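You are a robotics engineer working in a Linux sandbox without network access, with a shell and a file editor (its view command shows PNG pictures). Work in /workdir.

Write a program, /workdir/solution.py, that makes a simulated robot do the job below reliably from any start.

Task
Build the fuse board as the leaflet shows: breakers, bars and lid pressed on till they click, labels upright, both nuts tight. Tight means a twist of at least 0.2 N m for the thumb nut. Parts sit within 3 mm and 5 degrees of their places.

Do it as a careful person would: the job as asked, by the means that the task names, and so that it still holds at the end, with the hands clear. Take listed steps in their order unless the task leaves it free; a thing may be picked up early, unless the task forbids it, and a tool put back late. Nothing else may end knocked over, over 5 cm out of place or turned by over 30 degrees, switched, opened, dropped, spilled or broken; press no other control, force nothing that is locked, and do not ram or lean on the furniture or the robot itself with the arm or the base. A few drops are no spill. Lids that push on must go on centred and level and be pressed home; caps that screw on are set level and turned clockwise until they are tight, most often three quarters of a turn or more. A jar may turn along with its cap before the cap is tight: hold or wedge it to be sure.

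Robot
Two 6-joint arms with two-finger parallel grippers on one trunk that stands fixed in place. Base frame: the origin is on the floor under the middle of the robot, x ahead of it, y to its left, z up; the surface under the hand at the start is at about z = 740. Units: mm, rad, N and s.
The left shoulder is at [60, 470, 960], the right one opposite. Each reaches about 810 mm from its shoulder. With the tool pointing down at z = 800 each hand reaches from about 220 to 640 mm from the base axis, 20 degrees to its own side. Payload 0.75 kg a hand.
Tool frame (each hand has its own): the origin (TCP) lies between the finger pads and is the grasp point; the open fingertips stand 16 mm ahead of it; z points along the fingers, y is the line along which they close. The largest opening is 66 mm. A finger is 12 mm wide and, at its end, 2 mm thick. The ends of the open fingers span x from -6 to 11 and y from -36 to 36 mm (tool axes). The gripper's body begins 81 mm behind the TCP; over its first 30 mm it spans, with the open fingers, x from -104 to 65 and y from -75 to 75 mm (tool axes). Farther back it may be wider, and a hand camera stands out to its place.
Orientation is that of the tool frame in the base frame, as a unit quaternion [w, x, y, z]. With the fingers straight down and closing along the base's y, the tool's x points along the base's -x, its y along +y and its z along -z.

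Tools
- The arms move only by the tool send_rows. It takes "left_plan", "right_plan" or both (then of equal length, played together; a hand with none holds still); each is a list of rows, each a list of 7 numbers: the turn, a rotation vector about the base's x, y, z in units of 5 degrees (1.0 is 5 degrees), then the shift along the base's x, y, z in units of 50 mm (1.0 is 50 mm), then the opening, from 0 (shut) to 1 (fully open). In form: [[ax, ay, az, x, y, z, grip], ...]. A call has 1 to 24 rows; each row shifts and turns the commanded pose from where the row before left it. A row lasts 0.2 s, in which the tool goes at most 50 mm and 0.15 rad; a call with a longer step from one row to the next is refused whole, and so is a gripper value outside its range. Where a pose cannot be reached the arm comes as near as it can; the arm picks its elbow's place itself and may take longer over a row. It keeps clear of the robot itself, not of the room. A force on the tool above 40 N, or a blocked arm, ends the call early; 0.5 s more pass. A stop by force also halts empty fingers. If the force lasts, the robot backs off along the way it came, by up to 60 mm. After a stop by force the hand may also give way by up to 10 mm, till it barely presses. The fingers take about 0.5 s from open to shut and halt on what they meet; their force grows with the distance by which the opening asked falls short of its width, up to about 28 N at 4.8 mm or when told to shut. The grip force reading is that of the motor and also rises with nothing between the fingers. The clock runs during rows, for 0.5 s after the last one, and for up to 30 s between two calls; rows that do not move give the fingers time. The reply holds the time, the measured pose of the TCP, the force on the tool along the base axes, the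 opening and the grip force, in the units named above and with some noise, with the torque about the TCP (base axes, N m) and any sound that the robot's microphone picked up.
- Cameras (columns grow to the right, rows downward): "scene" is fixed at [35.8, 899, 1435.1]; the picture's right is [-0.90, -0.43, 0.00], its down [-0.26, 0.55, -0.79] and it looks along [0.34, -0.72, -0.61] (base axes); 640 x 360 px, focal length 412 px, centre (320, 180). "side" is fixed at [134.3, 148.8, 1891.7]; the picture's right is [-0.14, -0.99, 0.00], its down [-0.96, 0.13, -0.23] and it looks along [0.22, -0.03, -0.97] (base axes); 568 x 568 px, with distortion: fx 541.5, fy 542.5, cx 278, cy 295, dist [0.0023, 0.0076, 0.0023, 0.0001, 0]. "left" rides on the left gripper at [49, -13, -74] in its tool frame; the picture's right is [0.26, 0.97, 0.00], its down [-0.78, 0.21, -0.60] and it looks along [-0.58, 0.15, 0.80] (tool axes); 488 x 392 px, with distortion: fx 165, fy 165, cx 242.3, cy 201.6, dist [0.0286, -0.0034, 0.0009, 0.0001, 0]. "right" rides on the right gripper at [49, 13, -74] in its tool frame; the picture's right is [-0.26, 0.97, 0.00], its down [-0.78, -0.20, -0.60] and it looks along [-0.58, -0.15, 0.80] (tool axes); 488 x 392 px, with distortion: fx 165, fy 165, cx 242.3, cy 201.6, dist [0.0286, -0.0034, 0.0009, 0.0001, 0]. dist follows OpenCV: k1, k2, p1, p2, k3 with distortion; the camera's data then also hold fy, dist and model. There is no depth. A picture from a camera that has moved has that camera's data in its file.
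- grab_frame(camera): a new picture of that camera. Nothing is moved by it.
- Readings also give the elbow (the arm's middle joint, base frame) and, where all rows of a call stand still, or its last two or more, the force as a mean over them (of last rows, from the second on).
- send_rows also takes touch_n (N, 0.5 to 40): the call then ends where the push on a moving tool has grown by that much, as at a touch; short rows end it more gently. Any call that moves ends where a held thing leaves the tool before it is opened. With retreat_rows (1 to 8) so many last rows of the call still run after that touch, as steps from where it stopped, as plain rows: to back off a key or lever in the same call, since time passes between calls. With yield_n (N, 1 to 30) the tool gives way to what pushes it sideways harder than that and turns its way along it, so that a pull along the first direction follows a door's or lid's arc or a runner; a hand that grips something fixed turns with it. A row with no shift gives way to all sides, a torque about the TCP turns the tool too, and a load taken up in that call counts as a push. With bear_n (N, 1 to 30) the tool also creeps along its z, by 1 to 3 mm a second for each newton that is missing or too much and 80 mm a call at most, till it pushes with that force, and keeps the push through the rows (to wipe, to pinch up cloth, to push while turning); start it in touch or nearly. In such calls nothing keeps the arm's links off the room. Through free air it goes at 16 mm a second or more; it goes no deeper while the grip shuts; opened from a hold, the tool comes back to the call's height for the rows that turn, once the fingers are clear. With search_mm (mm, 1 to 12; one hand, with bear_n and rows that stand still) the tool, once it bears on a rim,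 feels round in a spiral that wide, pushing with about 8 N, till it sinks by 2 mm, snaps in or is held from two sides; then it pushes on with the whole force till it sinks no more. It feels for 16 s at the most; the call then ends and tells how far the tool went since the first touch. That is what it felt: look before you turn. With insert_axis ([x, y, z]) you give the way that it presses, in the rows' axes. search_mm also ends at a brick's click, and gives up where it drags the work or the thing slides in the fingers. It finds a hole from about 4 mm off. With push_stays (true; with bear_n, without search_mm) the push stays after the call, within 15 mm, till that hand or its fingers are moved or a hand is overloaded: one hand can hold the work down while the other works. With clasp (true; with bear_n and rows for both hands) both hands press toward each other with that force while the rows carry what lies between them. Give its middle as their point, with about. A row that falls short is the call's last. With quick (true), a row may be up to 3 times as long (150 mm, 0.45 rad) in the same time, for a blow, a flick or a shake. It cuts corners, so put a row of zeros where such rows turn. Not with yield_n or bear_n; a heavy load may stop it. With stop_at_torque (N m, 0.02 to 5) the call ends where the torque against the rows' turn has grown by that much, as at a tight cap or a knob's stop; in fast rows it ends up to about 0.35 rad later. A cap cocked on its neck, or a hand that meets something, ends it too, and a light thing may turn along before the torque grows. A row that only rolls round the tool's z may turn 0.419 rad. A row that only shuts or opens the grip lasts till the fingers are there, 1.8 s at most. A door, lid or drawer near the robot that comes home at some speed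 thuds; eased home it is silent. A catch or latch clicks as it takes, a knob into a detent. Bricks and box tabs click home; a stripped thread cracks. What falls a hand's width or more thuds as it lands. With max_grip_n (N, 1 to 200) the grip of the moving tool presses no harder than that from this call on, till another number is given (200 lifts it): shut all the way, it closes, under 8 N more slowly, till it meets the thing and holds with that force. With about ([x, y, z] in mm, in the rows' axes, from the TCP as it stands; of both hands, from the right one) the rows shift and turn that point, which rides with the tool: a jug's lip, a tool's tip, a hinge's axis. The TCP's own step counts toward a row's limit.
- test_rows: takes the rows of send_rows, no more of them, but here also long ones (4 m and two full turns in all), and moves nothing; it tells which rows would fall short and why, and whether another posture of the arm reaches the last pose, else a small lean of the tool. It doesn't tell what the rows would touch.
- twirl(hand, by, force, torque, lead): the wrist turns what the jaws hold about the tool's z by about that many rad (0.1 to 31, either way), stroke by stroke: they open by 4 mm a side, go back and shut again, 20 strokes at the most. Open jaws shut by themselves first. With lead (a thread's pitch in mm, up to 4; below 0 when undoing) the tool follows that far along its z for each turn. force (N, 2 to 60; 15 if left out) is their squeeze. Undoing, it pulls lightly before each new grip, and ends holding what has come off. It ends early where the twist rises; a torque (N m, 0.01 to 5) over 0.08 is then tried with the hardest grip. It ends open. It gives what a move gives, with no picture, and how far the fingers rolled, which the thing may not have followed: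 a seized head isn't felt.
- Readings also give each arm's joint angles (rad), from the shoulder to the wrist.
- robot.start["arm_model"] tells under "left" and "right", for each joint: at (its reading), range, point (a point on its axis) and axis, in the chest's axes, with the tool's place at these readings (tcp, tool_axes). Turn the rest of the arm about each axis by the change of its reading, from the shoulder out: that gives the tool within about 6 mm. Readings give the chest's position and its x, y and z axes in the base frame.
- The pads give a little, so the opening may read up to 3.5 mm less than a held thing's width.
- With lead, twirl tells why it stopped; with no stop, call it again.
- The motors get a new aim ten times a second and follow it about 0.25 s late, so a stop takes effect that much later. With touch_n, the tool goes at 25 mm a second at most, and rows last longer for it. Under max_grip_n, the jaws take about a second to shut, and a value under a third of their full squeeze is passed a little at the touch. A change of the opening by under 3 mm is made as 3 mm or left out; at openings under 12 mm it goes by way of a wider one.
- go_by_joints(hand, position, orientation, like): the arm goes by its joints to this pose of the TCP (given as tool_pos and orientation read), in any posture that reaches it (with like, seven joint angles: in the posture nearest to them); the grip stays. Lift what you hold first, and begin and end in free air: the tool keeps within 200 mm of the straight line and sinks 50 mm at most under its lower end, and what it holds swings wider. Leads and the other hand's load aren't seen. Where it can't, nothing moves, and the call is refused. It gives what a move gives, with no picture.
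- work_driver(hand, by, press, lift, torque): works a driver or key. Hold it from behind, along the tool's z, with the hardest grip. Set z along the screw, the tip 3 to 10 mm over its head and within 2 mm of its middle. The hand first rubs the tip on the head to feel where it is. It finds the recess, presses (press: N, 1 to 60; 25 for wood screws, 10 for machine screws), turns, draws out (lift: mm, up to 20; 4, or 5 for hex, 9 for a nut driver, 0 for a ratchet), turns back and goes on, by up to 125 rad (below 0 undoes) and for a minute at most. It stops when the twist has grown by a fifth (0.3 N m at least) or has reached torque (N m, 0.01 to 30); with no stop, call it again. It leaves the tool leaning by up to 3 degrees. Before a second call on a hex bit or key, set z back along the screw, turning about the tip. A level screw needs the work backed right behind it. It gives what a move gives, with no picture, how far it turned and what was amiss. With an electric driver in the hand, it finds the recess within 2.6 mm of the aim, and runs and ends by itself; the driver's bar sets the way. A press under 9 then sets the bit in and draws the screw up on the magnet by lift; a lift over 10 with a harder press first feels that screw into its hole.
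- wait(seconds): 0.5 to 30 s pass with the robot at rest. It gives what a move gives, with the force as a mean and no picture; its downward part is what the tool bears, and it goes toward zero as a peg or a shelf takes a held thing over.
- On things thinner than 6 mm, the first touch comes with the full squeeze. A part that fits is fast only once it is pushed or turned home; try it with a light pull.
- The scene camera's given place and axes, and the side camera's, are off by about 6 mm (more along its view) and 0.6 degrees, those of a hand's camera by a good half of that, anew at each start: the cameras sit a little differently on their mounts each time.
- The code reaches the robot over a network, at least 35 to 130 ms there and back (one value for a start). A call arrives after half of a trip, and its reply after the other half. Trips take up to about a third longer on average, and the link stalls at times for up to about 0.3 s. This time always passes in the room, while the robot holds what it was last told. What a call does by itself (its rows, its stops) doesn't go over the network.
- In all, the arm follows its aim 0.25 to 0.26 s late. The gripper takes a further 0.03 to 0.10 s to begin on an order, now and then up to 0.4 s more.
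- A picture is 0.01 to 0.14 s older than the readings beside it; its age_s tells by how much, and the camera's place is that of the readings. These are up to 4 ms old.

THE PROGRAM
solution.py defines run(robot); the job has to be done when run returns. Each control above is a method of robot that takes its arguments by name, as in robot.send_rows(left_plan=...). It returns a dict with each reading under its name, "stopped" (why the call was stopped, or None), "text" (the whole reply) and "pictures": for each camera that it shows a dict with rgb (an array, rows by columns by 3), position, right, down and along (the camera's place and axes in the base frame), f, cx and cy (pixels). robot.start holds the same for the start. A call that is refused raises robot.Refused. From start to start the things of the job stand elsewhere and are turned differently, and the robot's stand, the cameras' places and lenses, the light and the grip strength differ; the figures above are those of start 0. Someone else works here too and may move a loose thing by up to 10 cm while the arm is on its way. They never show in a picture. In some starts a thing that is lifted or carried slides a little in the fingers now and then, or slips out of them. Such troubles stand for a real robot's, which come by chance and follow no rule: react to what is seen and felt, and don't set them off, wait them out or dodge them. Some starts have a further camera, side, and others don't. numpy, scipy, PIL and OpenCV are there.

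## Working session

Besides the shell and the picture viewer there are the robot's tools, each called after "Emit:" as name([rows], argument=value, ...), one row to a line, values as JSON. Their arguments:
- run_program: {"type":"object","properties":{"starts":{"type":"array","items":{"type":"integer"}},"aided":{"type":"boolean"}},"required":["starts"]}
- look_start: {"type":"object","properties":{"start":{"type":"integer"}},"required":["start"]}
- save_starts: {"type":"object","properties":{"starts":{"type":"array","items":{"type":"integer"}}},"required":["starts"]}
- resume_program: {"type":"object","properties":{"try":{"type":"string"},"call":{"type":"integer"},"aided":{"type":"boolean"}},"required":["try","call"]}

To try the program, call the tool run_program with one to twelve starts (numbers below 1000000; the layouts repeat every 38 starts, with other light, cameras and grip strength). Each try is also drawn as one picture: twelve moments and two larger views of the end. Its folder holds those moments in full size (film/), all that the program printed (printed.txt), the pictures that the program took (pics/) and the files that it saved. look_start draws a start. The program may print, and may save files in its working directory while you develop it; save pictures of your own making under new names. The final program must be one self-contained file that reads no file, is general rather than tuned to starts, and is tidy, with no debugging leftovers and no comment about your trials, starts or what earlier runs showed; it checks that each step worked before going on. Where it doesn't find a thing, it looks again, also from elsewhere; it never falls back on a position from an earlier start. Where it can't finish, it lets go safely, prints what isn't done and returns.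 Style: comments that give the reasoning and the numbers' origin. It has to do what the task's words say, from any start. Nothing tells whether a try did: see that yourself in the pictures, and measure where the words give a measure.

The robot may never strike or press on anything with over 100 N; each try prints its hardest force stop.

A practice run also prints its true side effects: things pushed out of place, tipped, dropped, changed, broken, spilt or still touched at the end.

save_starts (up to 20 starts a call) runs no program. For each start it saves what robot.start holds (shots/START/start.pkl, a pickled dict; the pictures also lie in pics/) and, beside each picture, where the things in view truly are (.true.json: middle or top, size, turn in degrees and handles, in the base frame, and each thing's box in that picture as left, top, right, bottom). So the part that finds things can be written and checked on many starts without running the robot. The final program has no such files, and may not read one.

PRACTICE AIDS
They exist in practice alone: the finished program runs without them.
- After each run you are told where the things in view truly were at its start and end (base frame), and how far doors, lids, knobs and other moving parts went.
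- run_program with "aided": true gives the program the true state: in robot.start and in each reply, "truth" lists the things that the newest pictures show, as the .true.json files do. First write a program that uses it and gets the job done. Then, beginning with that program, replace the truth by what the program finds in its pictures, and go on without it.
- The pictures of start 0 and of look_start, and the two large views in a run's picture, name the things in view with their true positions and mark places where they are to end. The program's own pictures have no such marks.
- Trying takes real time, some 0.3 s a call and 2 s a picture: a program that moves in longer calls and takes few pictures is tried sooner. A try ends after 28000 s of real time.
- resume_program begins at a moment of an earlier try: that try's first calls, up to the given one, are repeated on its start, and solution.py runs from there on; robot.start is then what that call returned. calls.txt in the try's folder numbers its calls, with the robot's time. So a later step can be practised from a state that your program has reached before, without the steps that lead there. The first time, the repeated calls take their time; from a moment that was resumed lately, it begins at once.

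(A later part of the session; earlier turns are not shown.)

Emit:
run_program(starts=[152,153,170,157])

```text
start 152: the program ran to its end; ended at 249 s after 126 calls; force stops 0; side effects: none; picture: runs/017_start152/film.png
truly, at the start (base frame, mm): cable grommet middle [286.0, 189.0, 756.0], turned 162.0 degrees; cable grommet middle [276.0, 282.0, 746.0], turned 77.0 degrees; cable grommet middle [392.0, -84.0, 759.0], turned -167.0 degrees; spacer sleeve middle [301.0, -84.0, 768.0], turned 64.0 degrees; spacer sleeve middle [285.0, -4.0, 760.0], turned 105.0 degrees; front cover middle [607.0, 478.0, 773.0], turned -8.0 degrees; neutral bar middle [333.0, 30.0, 765.0], turned -90.0 degrees; earth bar middle [367.0, -247.0, 755.0], turned 18.0 degrees; main switch middle [611.0, -299.0, 766.0], turned -118.0 degrees; trip switch middle [281.0, 76.0, 763.0], turned -180.0 degrees; orange breaker middle [578.0, -165.0, 786.0], turned -90.0 degrees; blue breaker middle [468.0, -265.0, 786.0], turned -90.0 degrees; blue breaker middle [578.0, -105.0, 786.0], turned -90.0 degrees; green breaker middle [468.0, -220.0, 786.0], turned -90.0 degrees; green breaker middle [468.0, -175.0, 786.0], turned -90.0 degrees; blanking module middle [460.0, -87.0, 757.0], turned 96.0 degrees
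truly, at the end (base frame, mm): cable grommet middle [286.0, 189.0, 756.0], turned 164.0 degrees; cable grommet middle [276.0, 282.0, 746.0], turned 77.0 degrees; cable grommet middle [392.0, -83.0, 759.0], turned -167.0 degrees; spacer sleeve middle [301.0, -83.0, 768.0], turned 64.0 degrees; spacer sleeve middle [285.0, -4.0, 760.0], turned 105.0 degrees; front cover middle [531.0, 101.0, 801.0], turned -90.0 degrees; neutral bar middle [334.0, 31.0, 765.0], turned -90.0 degrees; earth bar middle [367.0, -247.0, 755.0], turned 18.0 degrees; main switch middle [612.0, -298.0, 766.0], turned -118.0 degrees; trip switch middle [281.0, 76.0, 762.0], turned -180.0 degrees; orange breaker middle [578.0, -164.0, 786.0], turned -90.0 degrees; blue breaker middle [468.0, -264.0, 786.0], turned -90.0 degrees; blue breaker middle [578.0, -104.0, 786.0], turned -90.0 degrees; green breaker middle [468.0, -219.0, 786.0], turned -90.0 degrees; green breaker middle [468.0, -174.0, 786.0], turned -90.0 degrees; blanking module middle [461.0, -87.0, 757.0], turned 96.0 degrees
38 prep the left arm can not reach there
114 nut: the left arm fell short: stopped in row 4 (left hand): the held thing left the tool; the commanded pose is now the measured one
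126 nut True
126 end t 249 wall 353 wait 315 pics 25

start 153: the program ran to its end; ended at 543 s after 247 calls; force stops 0; side effects: none; picture: runs/017_start153/film.png
truly, at the start (base frame, mm): cable grommet middle [304.0, 300.0, 759.0], turned 26.0 degrees; cable grommet middle [421.0, -84.0, 759.0], turned -93.0 degrees; cable grommet middle [368.0, 38.0, 759.0], turned 36.0 degrees; spacer sleeve middle [650.0, -200.0, 760.0], turned -110.0 degrees; spacer sleeve middle [317.0, -126.0, 768.0], turned 155.0 degrees; front cover middle [530.0, 415.0, 773.0], turned -90.0 degrees; neutral bar middle [379.0, 117.0, 755.0], turned 13.0 degrees; earth bar middle [305.0, -6.0, 755.0], turned -4.0 degrees; main switch middle [643.0, -313.0, 764.0], turned -85.0 degrees; trip switch middle [307.0, -217.0, 766.0], turned -106.0 degrees; orange breaker middle [578.0, -165.0, 786.0], turned -90.0 degrees; blue breaker middle [468.0, -265.0, 786.0], turned -90.0 degrees; blue breaker middle [578.0, -105.0, 786.0], turned -90.0 degrees; green breaker middle [468.0, -220.0, 786.0], turned -90.0 degrees; green breaker middle [468.0, -175.0, 786.0], turned -90.0 degrees; blanking module middle [344.0, -298.0, 757.0], turned -93.0 degrees
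truly, at the end (base frame, mm): cable grommet middle [306.0, 300.0, 759.0], turned 26.0 degrees; cable grommet middle [423.0, -84.0, 759.0], turned -93.0 degrees; cable grommet middle [370.0, 38.0, 759.0], turned 36.0 degrees; spacer sleeve middle [650.0, -200.0, 760.0], turned -110.0 degrees; spacer sleeve middle [319.0, -126.0, 768.0], turned 155.0 degrees; front cover middle [532.0, 100.0, 801.0], turned 90.0 degrees; neutral bar middle [380.0, 117.0, 755.0], turned 13.0 degrees; earth bar middle [306.0, -6.0, 755.0], turned -4.0 degrees; main switch middle [645.0, -315.0, 764.0], turned -85.0 degrees; trip switch middle [310.0, -217.0, 766.0], turned -112.0 degrees; orange breaker middle [580.0, -165.0, 786.0], turned -90.0 degrees; blue breaker middle [470.0, -265.0, 786.0], turned -90.0 degrees; blue breaker middle [580.0, -105.0, 786.0], turned -90.0 degrees; green breaker middle [470.0, -220.0, 786.0], turned -90.0 degrees; green breaker middle [470.0, -175.0, 786.0], turned -90.0 degrees; blanking module middle [346.0, -298.0, 757.0], turned -92.0 degrees
46 nut: the nut is not where it was
48 nut: the nut is not where it was
54 nut: the left arm fell short: stopped in row 11 (left hand): the held thing left the tool; the commanded pose is now the measured one
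123 nut True
130 nut: the right arm fell short: stopped in row 5 (right hand): the held thing left the tool; the commanded pose is now the measured one
247 nut True
247 end t 543 wall 935 wait 890 pics 38

start 170: the program ran to its end; ended at 308 s after 152 calls; force stops 0; side effects: none; picture: runs/017_start170/film.png
truly, at the start (base frame, mm): cable grommet middle [308.0, 171.0, 759.0], turned 170.0 degrees; cable grommet middle [410.0, 234.0, 759.0], turned -90.0 degrees; cable grommet middle [353.0, -163.0, 759.0], turned 127.0 degrees; spacer sleeve middle [303.0, -275.0, 768.0], turned -116.0 degrees; spacer sleeve middle [575.0, -69.0, 768.0], turned -153.0 degrees; front cover middle [530.0, 415.0, 773.0], turned -90.0 degrees; neutral bar middle [330.0, 58.0, 755.0], turned -45.0 degrees; earth bar middle [401.0, -245.0, 755.0], turned -92.0 degrees; main switch middle [596.0, -287.0, 766.0], turned 161.0 degrees; trip switch middle [391.0, -75.0, 766.0], turned -21.0 degrees; orange breaker middle [578.0, -165.0, 786.0], turned -90.0 degrees; blue breaker middle [468.0, -265.0, 786.0], turned -90.0 degrees; blue breaker middle [578.0, -105.0, 786.0], turned -90.0 degrees; green breaker middle [468.0, -220.0, 786.0], turned -90.0 degrees; green breaker middle [468.0, -175.0, 786.0], turned -90.0 degrees; blanking module middle [501.0, -315.0, 755.0], turned -90.0 degrees
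truly, at the end (base frame, mm): cable grommet middle [309.0, 171.0, 759.0], turned 170.0 degrees; cable grommet middle [411.0, 234.0, 759.0], turned -90.0 degrees; cable grommet middle [353.0, -163.0, 759.0], turned 127.0 degrees; spacer sleeve middle [303.0, -274.0, 768.0], turned -116.0 degrees; spacer sleeve middle [575.0, -69.0, 768.0], turned -153.0 degrees; front cover middle [530.0, 102.0, 801.0], turned 90.0 degrees; neutral bar middle [331.0, 59.0, 755.0], turned -45.0 degrees; earth bar middle [401.0, -244.0, 755.0], turned -92.0 degrees; main switch middle [596.0, -287.0, 766.0], turned 161.0 degrees; trip switch middle [391.0, -75.0, 766.0], turned -22.0 degrees; orange breaker middle [578.0, -165.0, 786.0], turned -90.0 degrees; blue breaker middle [468.0, -265.0, 786.0], turned -90.0 degrees; blue breaker middle [578.0, -105.0, 786.0], turned -90.0 degrees; green breaker middle [468.0, -220.0, 786.0], turned -90.0 degrees; green breaker middle [468.0, -175.0, 786.0], turned -90.0 degrees; blanking module middle [501.0, -315.0, 755.0], turned -90.0 degrees
63 prep the left arm can not reach there
82 nut: the left arm fell short: stopped in row 6 (left hand): the held thing left the tool; the commanded pose is now the measured one
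152 nut True
152 end t 308 wall 437 wait 385 pics 33

start 157: the program ran to its end; ended at 440 s after 197 calls; force stops 0; side effects: none; picture: runs/017_start157/film.png
truly, at the start (base frame, mm): cable grommet middle [317.0, 239.0, 759.0], turned -11.0 degrees; cable grommet middle [314.0, 296.0, 759.0], turned 82.0 degrees; cable grommet middle [408.0, -34.0, 759.0], turned -52.0 degrees; spacer sleeve middle [305.0, -327.0, 748.0], turned 2.0 degrees; spacer sleeve middle [329.0, -62.0, 768.0], turned -116.0 degrees; front cover middle [502.0, 442.0, 773.0], turned 87.0 degrees; neutral bar middle [320.0, -138.0, 755.0], turned -39.0 degrees; earth bar middle [291.0, -21.0, 753.0], turned -11.0 degrees; main switch middle [602.0, -278.0, 766.0], turned 5.0 degrees; trip switch middle [468.0, -115.0, 786.0], turned -90.0 degrees; orange breaker middle [578.0, -165.0, 786.0], turned -90.0 degrees; blue breaker middle [468.0, -265.0, 786.0], turned -90.0 degrees; blue breaker middle [578.0, -105.0, 786.0], turned -90.0 degrees; green breaker middle [468.0, -220.0, 786.0], turned -90.0 degrees; green breaker middle [468.0, -175.0, 786.0], turned -90.0 degrees; blanking module middle [366.0, -318.0, 755.0], turned -90.0 degrees
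truly, at the end (base frame, mm): cable grommet middle [317.0, 239.0, 759.0], turned -11.0 degrees; cable grommet middle [314.0, 296.0, 759.0], turned 82.0 degrees; cable grommet middle [407.0, -34.0, 759.0], turned -53.0 degrees; spacer sleeve middle [305.0, -327.0, 748.0], turned 2.0 degrees; spacer sleeve middle [328.0, -62.0, 768.0], turned -116.0 degrees; front cover middle [529.0, 100.0, 801.0], turned -90.0 degrees; neutral bar middle [319.0, -138.0, 755.0], turned -39.0 degrees; earth bar middle [289.0, -21.0, 753.0], turned -11.0 degrees; main switch middle [601.0, -278.0, 766.0], turned 5.0 degrees; trip switch middle [467.0, -115.0, 786.0], turned -90.0 degrees; orange breaker middle [577.0, -165.0, 786.0], turned -90.0 degrees; blue breaker middle [467.0, -265.0, 786.0], turned -90.0 degrees; blue breaker middle [577.0, -105.0, 786.0], turned -90.0 degrees; green breaker middle [467.0, -220.0, 786.0], turned -90.0 degrees; green breaker middle [467.0, -175.0, 786.0], turned -90.0 degrees; blanking module middle [365.0, -319.0, 754.0], turned -90.0 degrees
99 nut True
197 nut True
197 end t 440 wall 757 wait 718 pics 28
```

```bash
cd /workdir; for s in 152 153 170 157; do echo "=== $s"; grep -v "^ *$" runs/017_start$s/out.txt | cut -c1-220 | grep -i -E "nut|confirm|lies|wring|screw|prep" | head -70; done
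```

```text
=== 152
  38   lies_in True [-0.1  0.3  1. ][-0.1  0.1  0.4]
  38  pick nut left cost inf at [-220.2 -316.4   10.6] tilt 6 w 25 pad [ 0.  0. 11.] lean 96 > 90 to [-168.9 -105.5   17. ] True
  38 !! prep the left arm can not reach there
  38 == nut t 64 wall 100 wait 67 pics 14
  38  pick nut right cost 18 at [-220.2 -316.4   10.6] tilt 6 w 25 pad [ 0.  0. 11.] lean 5 > 8 to [-203.1 -131.     0. ] False
  41    look r fixed 0.65 hand [ 0.3 -0.  -1.1] nut 85/95 moved [-1.1 -1.   0.2][ 0.9  3.  -0.6] 
  46    look r fixed 0.59 hand [ 1.3 -0.4  0.2] nut 71/82 moved [ 1.3 -0.5 -0.9][-1.5 -0.5  0.1] 
  50  pick nut left cost 9 at [-202.  -132.2    8.6] tilt 0 w 25 pad [ 0.  0. 11.] lean 8 > 7 to [  0.4 123.3  70.4] True
  53    look l fixed 0.62 hand [ 0.2 -1.  -0.2] nut 74/90 moved [-0.   0.7  0.4][0.1 0.  0.2] 
  53     take nut True [-202.  -131.6    9.4] share 0.77 of 21 tilt 0 gain 741/337 [ 0.  -0.1  0.4][0.1 0.  0.3]
  58    look l fixed 0.61 hand [-0.7 -1.8  0.1] nut 61/82 moved [-0.7 -1.8  0.2][ 0.  -0.5 -0.3]  part [-1.7 -2.2 35.2][-0.1 -0.3 -0.2]
  60    look l fixed 0.65 hand [ 0.1  0.2 -0.3] nut 62/81 moved [ 0.2  0.2 -0.3][-0.  -0.4 -0. ]  part [-0.3 -0.1 19.7][-0.1 -0.5 -0.4]
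  68    look l fixed 0.68 hand [-0.1  1.5 -0.6] nut 60/66 moved [ 0.5 -0.2 -0.3][-0.1 -0.8 -0.3] 
  68   lies_in True [1.  0.  5.8][-0.5 -1.6 -0.8]
  68   screw
  70    look l fixed 0.60 hand [-0.2 -1.3  0.3] nut 85/96 moved [ 0.2  0.1 -0.1][ 0.1  0.1 -0.1] 
  81    look l fixed 0.60 hand [-0.   0.   0.2] nut 90/100 moved [-0.5  0.3  0.2][ 0.1 -0.1 -0. ] 
  92    look l fixed 0.62 hand [ 0.1 -0.2 -0.4] nut 88/102 moved [-0.7 -0.   0.3][ 0.2 -0.  -0. ] 
 114 !! nut: the left arm fell short: stopped in row 4 (left hand): the held thing left the tool; the commanded pose is now the measured one
 118    look l fixed 0.59 hand [-1.   0.4 -0.2] nut 41/66 moved [0.7 0.4 0.2][-0.1  0.1  0. ] 
 118   screw
 120    look l fixed 0.60 hand [-0.1 -0.9  0.4] nut 79/96 moved [ 0.2 -0.1  0.1][ 0.1 -0.1 -0.1] 
 126 !! nut True
=== 153
  44   lies_in True [-1.3  0.2  1.1][-0.2  0.1  0. ]
  44 == nut t 78 wall 119 wait 88 pics 15
  44  pick nut left cost 9 at [-128.8 -126.3    8.7] tilt 0 w 25 pad [ 0.  0. 11.] lean 8 > 7 to [  0.8 123.2  70.4] True
  46    look l fixed 0.72 hand [ 0.  -1.5  1.5] nut 0/89 moved [0.  0.1 0. ][-0.  0. -0.] 
  46     take nut False [-158.  -178.9    8.8] share 0.59 of 1 tilt 180 gain 434/200 [-1.2  0.2  0.1][-0.1 -0.  -1.1]
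  46     take nut True [-156.3 -177.     8.7] share 0.72 of 1 tilt 0 gain 436/201 [-2.5  0.5  0.1][-0.   0.  -0.1]
  46 !! nut: the nut is not where it was
  46  pick nut left cost 11 at [-156.3 -177.     8.7] tilt 0 w 25 pad [ 0.  0. 11.] lean 15 > 15 to [  0.6 123.2  70.4] True
  48    look l fixed 0.53 hand [-1.4  0.4 -0.4] nut 0/84 moved [-0.1 -0.   0. ][-0. -0.  0.] 
  48     take nut True [-174.9 -210.2    8.7] share 0.82 of 1 tilt 0 gain 729/330 [-0.6  1.2  0.1][-0.1 -0.1 -0.2]
  48 !! nut: the nut is not where it was
  48  pick nut left cost 13 at [-174.9 -210.2    8.7] tilt 0 w 25 pad [ 0.  0. 11.] lean 30 > 30 to [  0.4 123.2  70.4] True
  50    look l fixed 0.62 hand [-0.7 -0.2 -0.7] nut 84/92 moved [-0.2 -0.1  0.1][-0.1  0.   3.3] 
  54 !! nut: the left arm fell short: stopped in row 11 (left hand): the held thing left the tool; the commanded pose is now the measured one
  61     take nut False [-82.8 -70.4  75.4] share 0.49 of 1 tilt 62 gain 1564/871 [ 0.5  1.1 -1.3][ 9.5  0.8 -2.5]
  61     take nut False [-82.7 -70.   71.5] share 0.48 of 1 tilt 33 gain 1658/828 [-0.4 -0.4 -2.8][ 8.3 -1.6 -6.1]
  61     take nut False [-84.5 -70.6  76.2] share 0.44 of 1 tilt 145 gain 1612/837 [ 0.7 -0.3 -0.6][ 6.7 -4.  -8.8]
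  61     take nut False [206.9 -37.3   4.9] share 0.17 of 1 tilt 90 gain 537/524 [-0.4 -1.8 -0. ][ 0.  -0.  -7.2]
  61     take nut False [-84.5 -70.8  76.2] share 0.45 of 1 tilt 142 gain 1629/828 [-0.3 -0.8 -1.2][ 7.6 -4.1 -4.7]
  61     take nut True [-82.2 -68.7  73.4] share 0.82 of 1 tilt 1 gain 1665/867 [-0.1  0.4 -0.8][-22.3   7.4  -4. ]
  61  pick nut left cost 9 at [-82.2 -68.7  73.4] tilt 1 w 25 pad [ 0.  0. 11.] lean 8 > 8 to [  0.3 123.2  70.5] True
  63    look l fixed 0.72 hand [-0.5 -0.8  0.4] nut 74/82 moved [-0.4 -1.   0. ][ 2.5  2.9 -1.4] 
  68    look l fixed 0.69 hand [ 0.8  0.7 -0.9] nut 65/84 moved [ 1.   1.1 -2.1][ 1.6 -0.9  0.1]  part [ 0.8  1.7 31. ][ 1.5 -0.9  0.1]
  70    look l fixed 0.71 hand [-0.3 -0.2 -0. ] nut 66/83 moved [-0.2 -0.2  0.2][ 0.6 -0.2 -0.2]  part [-3.   0.1 21.9][ 2.4 -1.2  0.1]
  78    look l fixed 0.71 hand [-1.   0.5 -0.3] nut 56/60 moved [-0.1  0.1 -0.6][-0.4 -0.3 -0.7] 
  78   lies_in True [-1.1  0.8  6.8][-0.5 -0.8 -0.6]
  78   screw
  80    look l fixed 0.65 hand [ 0.2 -1.3  0.4] nut 83/91 moved [-0.8 -0.2  0.2][ 0.2 -0.1  0.1] 
  91    look l fixed 0.67 hand [ 0.2 -0.1 -0.2] nut 85/96 moved [-0.1  0.4  0.4][ 0.1 -0.1 -0.2] 
 102    look l fixed 0.58 hand [ 0.3 -0.3 -0.3] nut 84/93 moved [ 0.  -0.2  0.3][ 0.  -0.1  0. ] 
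 123 !! nut True
 123 == nut t 248 wall 362 wait 325 pics 27
 123  pick nut right cost 13 at [ -81.7 -231.8    8.5] tilt 1 w 25 pad [ 0.  0. 11.] lean 30 > 30 to [  -0.6 -120.5   70.3] True
 126    look r fixed 0.51 hand [ 0.3  1.1 -0. ] nut 81/89 moved [-0.2 -0.1  0.1][-0.1 -0.1 -1. ] 
 130 !! nut: the right arm fell short: stopped in row 5 (right hand): the held thing left the tool; the commanded pose is now the measured one
 137     take nut True [ -72.5 -223.4    8.7] share 0.87 of 1 tilt 0 gain 954/530 [0.2 1.9 0.1][ 0.  -0.1 -0.4]
 137  pick nut right cost 11 at [ -72.5 -223.4    8.7] tilt 0 w 25 pad [ 0.  0. 11.] lean 23 > 23 to [  -0.3 -120.5   70.3] True
 139    look r fixed 0.57 hand [-1.4  0.4 -1.4] nut 79/83 moved [-0.2  0.7  0.3][-0.2 -0.2  1.5] 
 144    look r fixed 0.64 hand [ 0.1 -1.1  0.2] nut 64/70 moved [-0.1 -1.2 -1.2][-0.3 -0.2  0.1]  part [-0.4 -2.6 31.5][-0.2  0.  -0.1]
 146    look r fixed 0.68 hand [-0.1  0.1 -0. ] nut 65/71 moved [-0.1  0.1 -0. ][ 0.  -0.1 -0.1]  part [-0.3 -1.8 17.3][-0.6  0.1 -0.1]
 154    look r fixed 0.73 hand [0.3 0.3 0.6] nut 54/62 moved [ 0.1 -0.5 -0. ][ 0.9 -0.5  0.8] 
 154   lies_in True [-0.4 -0.3  6.7][ 0.1 -0.3  0.6]
 154   screw
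 156    look r fixed 0.63 hand [ 0.1 -1.6 -1.1] nut 77/85 moved [ 0.3 -0.1 -1. ][ 0.2 -0.1  0.1] 
 176    look r fixed 0.65 hand [-0.3  0.2 -0.2] nut 79/90 moved [-0.6 -0.6  0.3][ 0.1 -0.1  0. ] 
 195    look r fixed 0.64 hand [-0.2  0.   0.3] nut 77/89 moved [-0.4 -0.3  0.3][ 0.  -0.1  0. ] 
 218    look r fixed 0.62 hand [-1.2 -1.  -1.8] nut 69/85 moved [0.6 0.5 0.4][-0.  -0.1 -0. ] 
 247 !! nut True
=== 170
  43   lies_in False [-5.1 -1.4  3.4][ 1.5 -0.2 -0.1]
  63   lies_in True [-1.2  0.4  1.3][ 0.6 -0.1  0.3]
  63  pick nut left cost inf at [-219.2 -343.     7.9] tilt 0 w 25 pad [ 0.  0. 11.] lean 90 > 90 to [-171.2  -98.4   17. ] True
  63 !! prep the left arm can not reach there
  63 == nut t 111 wall 163 wait 117 pics 21
  63  pick nut right cost 17 at [-219.2 -343.     7.9] tilt 0 w 25 pad [ 0.  0. 11.] lean 7 > 8 to [-208.2 -101.9    0. ] False
  66    look r fixed 0.51 hand [ 2.1 -0.9 -0.9] nut 80/93 moved [-1.6  1.5  0.2][ 0.  -0.3  2.4] 
  71    look r fixed 0.61 hand [ 0.3  2.  -0.1] nut 71/80 moved [ 0.5  2.  -1.7][-0.6 -0.6 -0.1] 
  75  pick nut left cost 9 at [-207.7 -102.4    8.6] tilt 0 w 25 pad [ 0.  0. 11.] lean 8 > 8 to [  1.2 122.   70.1] True
  78    look l fixed 0.70 hand [-0.2 -0.6 -0.2] nut 81/89 moved [0.5 4.1 0.3][ 0.1  0.  -5.5] 
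  82 !! nut: the left arm fell short: stopped in row 6 (left hand): the held thing left the tool; the commanded pose is now the measured one
  89     take nut True [-190.9  -96.2    8.8] share 0.74 of 1 tilt 0 gain 965/582 [ 2.4 -0.6  0.2][-0.   0.1  1.1]
  89  pick nut left cost 9 at [-190.9  -96.2    8.8] tilt 0 w 25 pad [ 0.  0. 11.] lean 8 > 8 to [  0.4 121.7  70. ] True
  91    look l fixed 0.68 hand [-0.8  0.4 -1.9] nut 81/90 moved [0.1 0.5 0.4][0.1 0.1 0. ] 
  97    look l fixed 0.57 hand [ 0.3 -1.  -0.8] nut 65/82 moved [ 0.4 -1.1 -1. ][ 0.1 -0.2 -0.1]  part [ 2.8 -2.7 34.5][ 0.1 -0.5 -0.2]
  99    look l fixed 0.58 hand [-0.2  0.1 -0.1] nut 66/82 moved [-0.2  0.  -0.1][ 0.  -0.  -0.1]  part [ 2.4  0.1 21. ][-0.  -0.9 -0.4]
 107    look l fixed 0.70 hand [-0.3  1.7 -0. ] nut 60/66 moved [-0.2  0.  -0.6][-0.2 -0.3 -0.1] 
 107   lies_in True [-0.2 -0.8  6.2][-0.4 -1.1 -0.2]
 107   screw
 109    look l fixed 0.62 hand [ 0.4 -1.7  0.2] nut 86/96 moved [ 0.  -0.6 -0.2][ 0.4  0.  -0.1] 
 120    look l fixed 0.58 hand [-0.2 -0.5 -0.2] nut 89/99 moved [-0.6  0.1  0.4][ 0.2 -0.   0.1] 
 131    look l fixed 0.57 hand [-0.2 -0.3 -0.5] nut 90/102 moved [-0.5  0.1  0.3][ 0.1 -0.1  0. ] 
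 152 !! nut True
=== 157
  37   lies_in True [-0.5  0.   1. ][-0.2  0.5  0.3]
  37 == nut t 64 wall 102 wait 72 pics 13
  37  pick nut left cost 9 at [-242.5  -59.7    2.5] tilt 9 w 25 pad [ 0.  0. 11.] lean 6 > 7 to [ -0.1 122.1  70.4] True
  39    look l fixed 0.61 hand [-0.2  0.6 -1. ] nut 81/92 moved [-0.9  0.6  0.4][ 0.1 -0.3 -2.4] 
  44    look l fixed 0.70 hand [ 0.5 -0.4  0.1] nut 60/76 moved [ 0.7 -0.4 -0.2][ 0.1 -0.1 -0. ]  part [ 0.9  1.  34.2][0.2 0.2 0.2]
  46    look l fixed 0.68 hand [-0.  -0.4 -0.2] nut 59/75 moved [ 0.  -0.4 -0.2][ 0.1 -0.  -0.1]  part [ 0.2 -1.1 21.2][ 0.4 -0.   0. ]
  54    look l fixed 0.75 hand [0.2 2.  0.5] nut 59/66 moved [ 0.2  0.9 -0.1][-0.6 -0.9 -1. ] 
  54   lies_in True [0.1 0.5 6.5][-0.8 -1.  -0.8]
  54   screw
  56    look l fixed 0.65 hand [-0.1 -1.6 -0.5] nut 83/90 moved [ 0.2 -0.1 -0.1][ 0.1  0.  -0. ] 
  67    look l fixed 0.68 hand [ 0.3 -0.3 -0.4] nut 83/92 moved [-0.5  0.2  0.2][ 0.1 -0.1  0. ] 
  78    look l fixed 0.69 hand [0.  0.4 0.3] nut 84/93 moved [-0.2 -0.2  0.4][-0.  -0.1  0. ] 
  99 !! nut True
  99 == nut t 207 wall 309 wait 275 pics 20
  99  pick nut right cost 11 at [-145.8 -345.1    8.1] tilt 0 w 25 pad [ 0.  0. 11.] lean 23 > 23 to [   0.3 -121.5   70.4] True
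 102    look r fixed 0.60 hand [-0.2  0.3  0.8] nut 80/86 moved [-0.  -0.7  0.2][-0.2  0.  -1.2] 
 108    look r fixed 0.66 hand [ 2.5 -2.4 -1.2] nut 71/75 moved [ 2.2 -2.8 -2.4][-0.5 -0.1 -0.1]  part [ 2.7 -3.  30.3][-0.7 -0.   0. ]
 110    look r fixed 0.66 hand [-0.  -0.1 -0. ] nut 69/75 moved [-0.  -0.1 -0.1][-0.2  0.1  0. ]  part [-0.8  0.1 20.3][-0.9 -0.1  0.2]
 119    look r fixed 0.70 hand [-0.3  1.2  0.7] nut 57/63 moved [ 0.2  0.3 -0. ][ 0.9 -0.9  0.9] 
 119   lies_in True [0.5 0.5 5.4][-0.2 -0.4  1.2]
 119   screw
 121    look r fixed 0.64 hand [ 1.1 -0.6 -0.1] nut 77/88 moved [-0.1  0.2 -1.2][ 0.1  0.  -0.1] 
 140    look r fixed 0.65 hand [0.1 0.6 0.3] nut 76/88 moved [-0.2 -0.6  0.2][ 0.1  0.  -0. ] 
 159    look r fixed 0.65 hand [ 0.3 -0.4 -0.3] nut 71/89 moved [ 0.1 -0.1  0.4][ 0. -0. -0.] 
 190    look r fixed 0.64 hand [0.6 0.2 0.1] nut 69/88 moved [0.9 0.8 0.2][-0.  0.  0.] 
 197 !! nut True
```

```bash
cd /workdir; sed -n 286,470p src/70_job.py
```

```text
        """Takes a part to another place on the mat."""
        before, self.in_hand = self.in_hand, leg.part
        try:
            arm, room = self.pick(leg)
            self.put(arm, leg.goal, room)
            leg.part.failed.pop()
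        finally:
            self.in_hand = before

    def set_aside(self, parts, point):
        """Takes the first of some parts that can be moved away from a point. Tells whether there was one."""
        for part in parts:
            try:
                leg = Planner(self.scene, part).leg_aside(point)
            except Trouble:
                continue
            self.carry(leg)
            return True
        return False

    def recover(self):
        """Frees the hands: a part that has fallen counts as lost, one that is still held is put down.
        If it has turned in the fingers, they may have room only when it is let go a little above the mat."""
        for h, arm in enumerate(self.arms.values()):
            for height in (0, 0, 4, 8, 12):
                part = arm.hand.held
                if part is None or self.clicked:
                    break
                with contextlib.suppress(Trouble):
                    arm.jaws(0)
                    if arm.hand.opening < EMPTY:
                        part.lose()
                        arm.hand.held = None
                        break
                    planner, so_far = Planner(self.scene, part), np.where(np.arange(2) == h, 0, np.inf)[:, None]
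                    grasp, width = inv(part.local)[None], np.array([arm.hand.opening])
                    self.put(arm, planner.any_spot(grasp, width, so_far, part.middle, height)[2], planner.room)
            self.let_go(arm)

    def let_go(self, arm):
        """Lowers a part that could not be put down properly onto whatever is under it, and opens the hand."""
        part = arm.hand.held
        if part:
            room = Planner(self.scene, part).room
            height = room.headroom(place(part.T, part.shape.skin), 0, 0)
            with contextlib.suppress(Trouble):
                arm.line(shifted(arm.tool.T, -Z * max(height, 0)), speed=9, touch=True)
            with contextlib.suppress(Trouble):
                self.release(arm, room, PLAY + 2)

    def make_room(self, part, seat):
        """Moves a loose part that keeps the fingers from this one or from its seat, or else just the nearest."""
        if not self.revisit(part):
            raise Trouble(f'the {part.kind} is not where it was')
        planner, fit = Planner(self.scene, part), FITS[part.kind]
        seats = shifted(seat.T, Z * fit.loose) @ ways_round(part.kind)
        poses, rise = (planner.starts(), HOVER) if planner.can_hold(seats, fit.over) else (seats, fit.over)
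        point, freeing = place(poses[0], part.shape.middle), []
        others = sorted((other for other in self.scene.loose if other is not part),
                        key=lambda other: other.shape.outside(place(inv(other.T), point)[None])[0])[:5]
        for other in others:
            T, other.local = other.local, None
            freeing += [other] * int(Planner(self.scene, part).can_hold(poses, rise))
            other.local = T
        if not self.set_aside(freeing + others * (poses is not seats), point):
            raise Trouble(f'no hand can bring the {part.kind} to its seat')

    # ------------------------------------------------------------ sliding the mat

    def way_to(self, goal):
        """The level shift that takes the mat's origin to a place given in the base frame."""
        return place(self.scene.base.T, goal) * (1, 1, 0)

    def drag(self, arm, handle, grasp, goal):
        """Drags the mat by a thing on it, with a look after each step. The soft joints have to be led by a pull,
        which grows till the mat follows, at 15 to 20 N. A push downward keeps the housing between its stops."""
        base, way, pull = self.scene.base, unit(self.way_to(goal)), 8
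        # The housing has about 3 mm of play between its stops.
        self.belief.loosen(self.housing, spreads((2, 2, 0), (0, 0, 0.3)))
        for _ in range(24):
            left, start = self.way_to(goal), arm.tool.T
            if left @ way < 8 or norm(left) < 14 or pull > 40:
                return
            step = unit(left) * min(norm(left), 15)
            try:
                arm.line(shifted(handle.T @ grasp, step), speed=5, force=unit(step) * pull - Z * 9, touch=True)
            finally:
                moved = (arm.tool.T - start)[:3, 3] * (1, 1, 0)
                base.local = shifted(base.local, -moved)
                self.belief.loosen(base, spreads((0.3, 0.3, 0), (0, 0, 0.05)) * (norm(moved) + 3), handle.middle)
                self.touched(arm)
                arm.look()
            pull += 4 * ((left - self.way_to(goal)) @ unit(step) < 0.5 * norm(step))

    def slide(self, handle, goal):
        """Takes hold of a thing that is fast on the mat, and slides the mat; what is beside it stays behind.
        Tells whether a hand could set about it."""
        scene, planner = self.scene, Planner(self.scene)
        cost, name, grasp, width = Planner(scene, handle).haul(self.way_to(goal))
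        if not np.isfinite(cost):
            return False
        arm, T = self.use(name), handle.T @ grasp
        arm.travel(arm.above(T, planner.room, HOVER, way_out(T)), self.sky, OPEN)
        self.look(arm)
        self.grip(arm, handle.T @ grasp, width, planner.room)
        staying = [scene.table, scene.leaflet] + scene.beside_mat
        for thing in staying:
            thing.fix_to(scene.base)
        try:
            self.drag(arm, handle, grasp, goal)
            arm.press(arm.tool.T, 0, rest=0)
        finally:
            for thing in staying:
                thing.fix_to(scene.bench)
            self.withdraw(arm, width + PLAY + 2, Planner(scene).room)
        self.belief.loosen(self.housing, spreads((1, 1, 0), (0, 0, 0.4)))
        self.look(arm)
        for part in staying[2:]:
            if part.local is not None:
                self.revisit(part)
        return True

    def move_mat(self, handle, goal):
        """Brings the mat to within 20 mm of a place. What it could push off the table's edge is first put on it."""
        scene, sought = self.scene, []
        for _ in range(16):
            if norm(self.way_to(goal)) < 20:
                return
            unknown = [part for part in scene.lost if part not in sought and self.way_to(goal)[0] < -10]
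            at_edge = [part for part in scene.beside_mat if part.middle[0] < MAT[0][0] + 30 and len(part.failed) < 4]
            try:
                if unknown:
                    sought.append(unknown[0])
                    self.retrieve(unknown[0])
                elif not self.set_aside(at_edge, self.housing.middle) and not self.slide(handle, goal):
                    return
            except Trouble as trouble:
                print(f'mat: {trouble}')
                self.recover()

    # ------------------------------------------------------------ seating

    def push(self, arm, T, forces=PUSHES):
        """Presses down at T, ever harder, till it clicks, the hand has slid past it or the arm can do no more."""
        self.touched(arm)
        for force in forces:
            height = (arm.tool.T - T)[2, 3]
            if self.clicked or height < -4 or arm.load > 33 or arm.aim[1] >= SHOULDER_END:
                break
            arm.press(shifted(T, Z * height), force)

    def insert(self, arm, seat, room):
        """Brings the held part into its seat, rim by rim, and lets it go."""
        part = arm.hand.held
        fit, module = FITS[part.kind], part.kind in MODULES

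        def off():
            return (part.T - seat.T)[:3, 3]

        def at(height, shift=0):
            # To turn the wrist for an error that moves no corner by 0.6 mm would do more harm than good.
            near = norm(gap(part.T, seat.T)[3:]) * part.shape.radius < 0.6
            return pose((part if near else seat).T[:3, :3], seat.T[:3, 3] + Z * height + shift) @ inv(part.local)

        def check():
            view = self.check_hold(arm)
            T, body = at(fit.loose), RADII > 10
            if not arm.reaches(T) or room.headroom(place(T, balls_at(arm.hand.opening)[body]), RADII[body] - 3, 0) < 0:
                raise Trouble(f'the {part.kind} has turned in the fingers')
            return view

        def line_up():
            """Comes over the seat, as high as the arm reaches. Returns where the way down begins."""
            aside = MODULE_ASIDE * module
            height = next((h for h in range(fit.over, int(fit.rims[0][0]) + 18, -4) if arm.reaches(at(h, 1.5 * aside))),
                          fit.rims[0][0] + 18)
            arm.travel(at(height, 1.5 * aside), self.sky)
            view = check()
            # Should the light mislead, the grommet is turned back, since it has to look darker each time.
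            if part.kind == 'grommet' and groove_shade(view, part) < 0.95 - 0.13 * part.upsets:
                part.local, part.upsets = part.local @ overturned('grommet'), part.upsets + 1
                raise Trouble('the grommet is upside down')
            return at(height - 8, aside)

        def dip(start, entry, shift):
```

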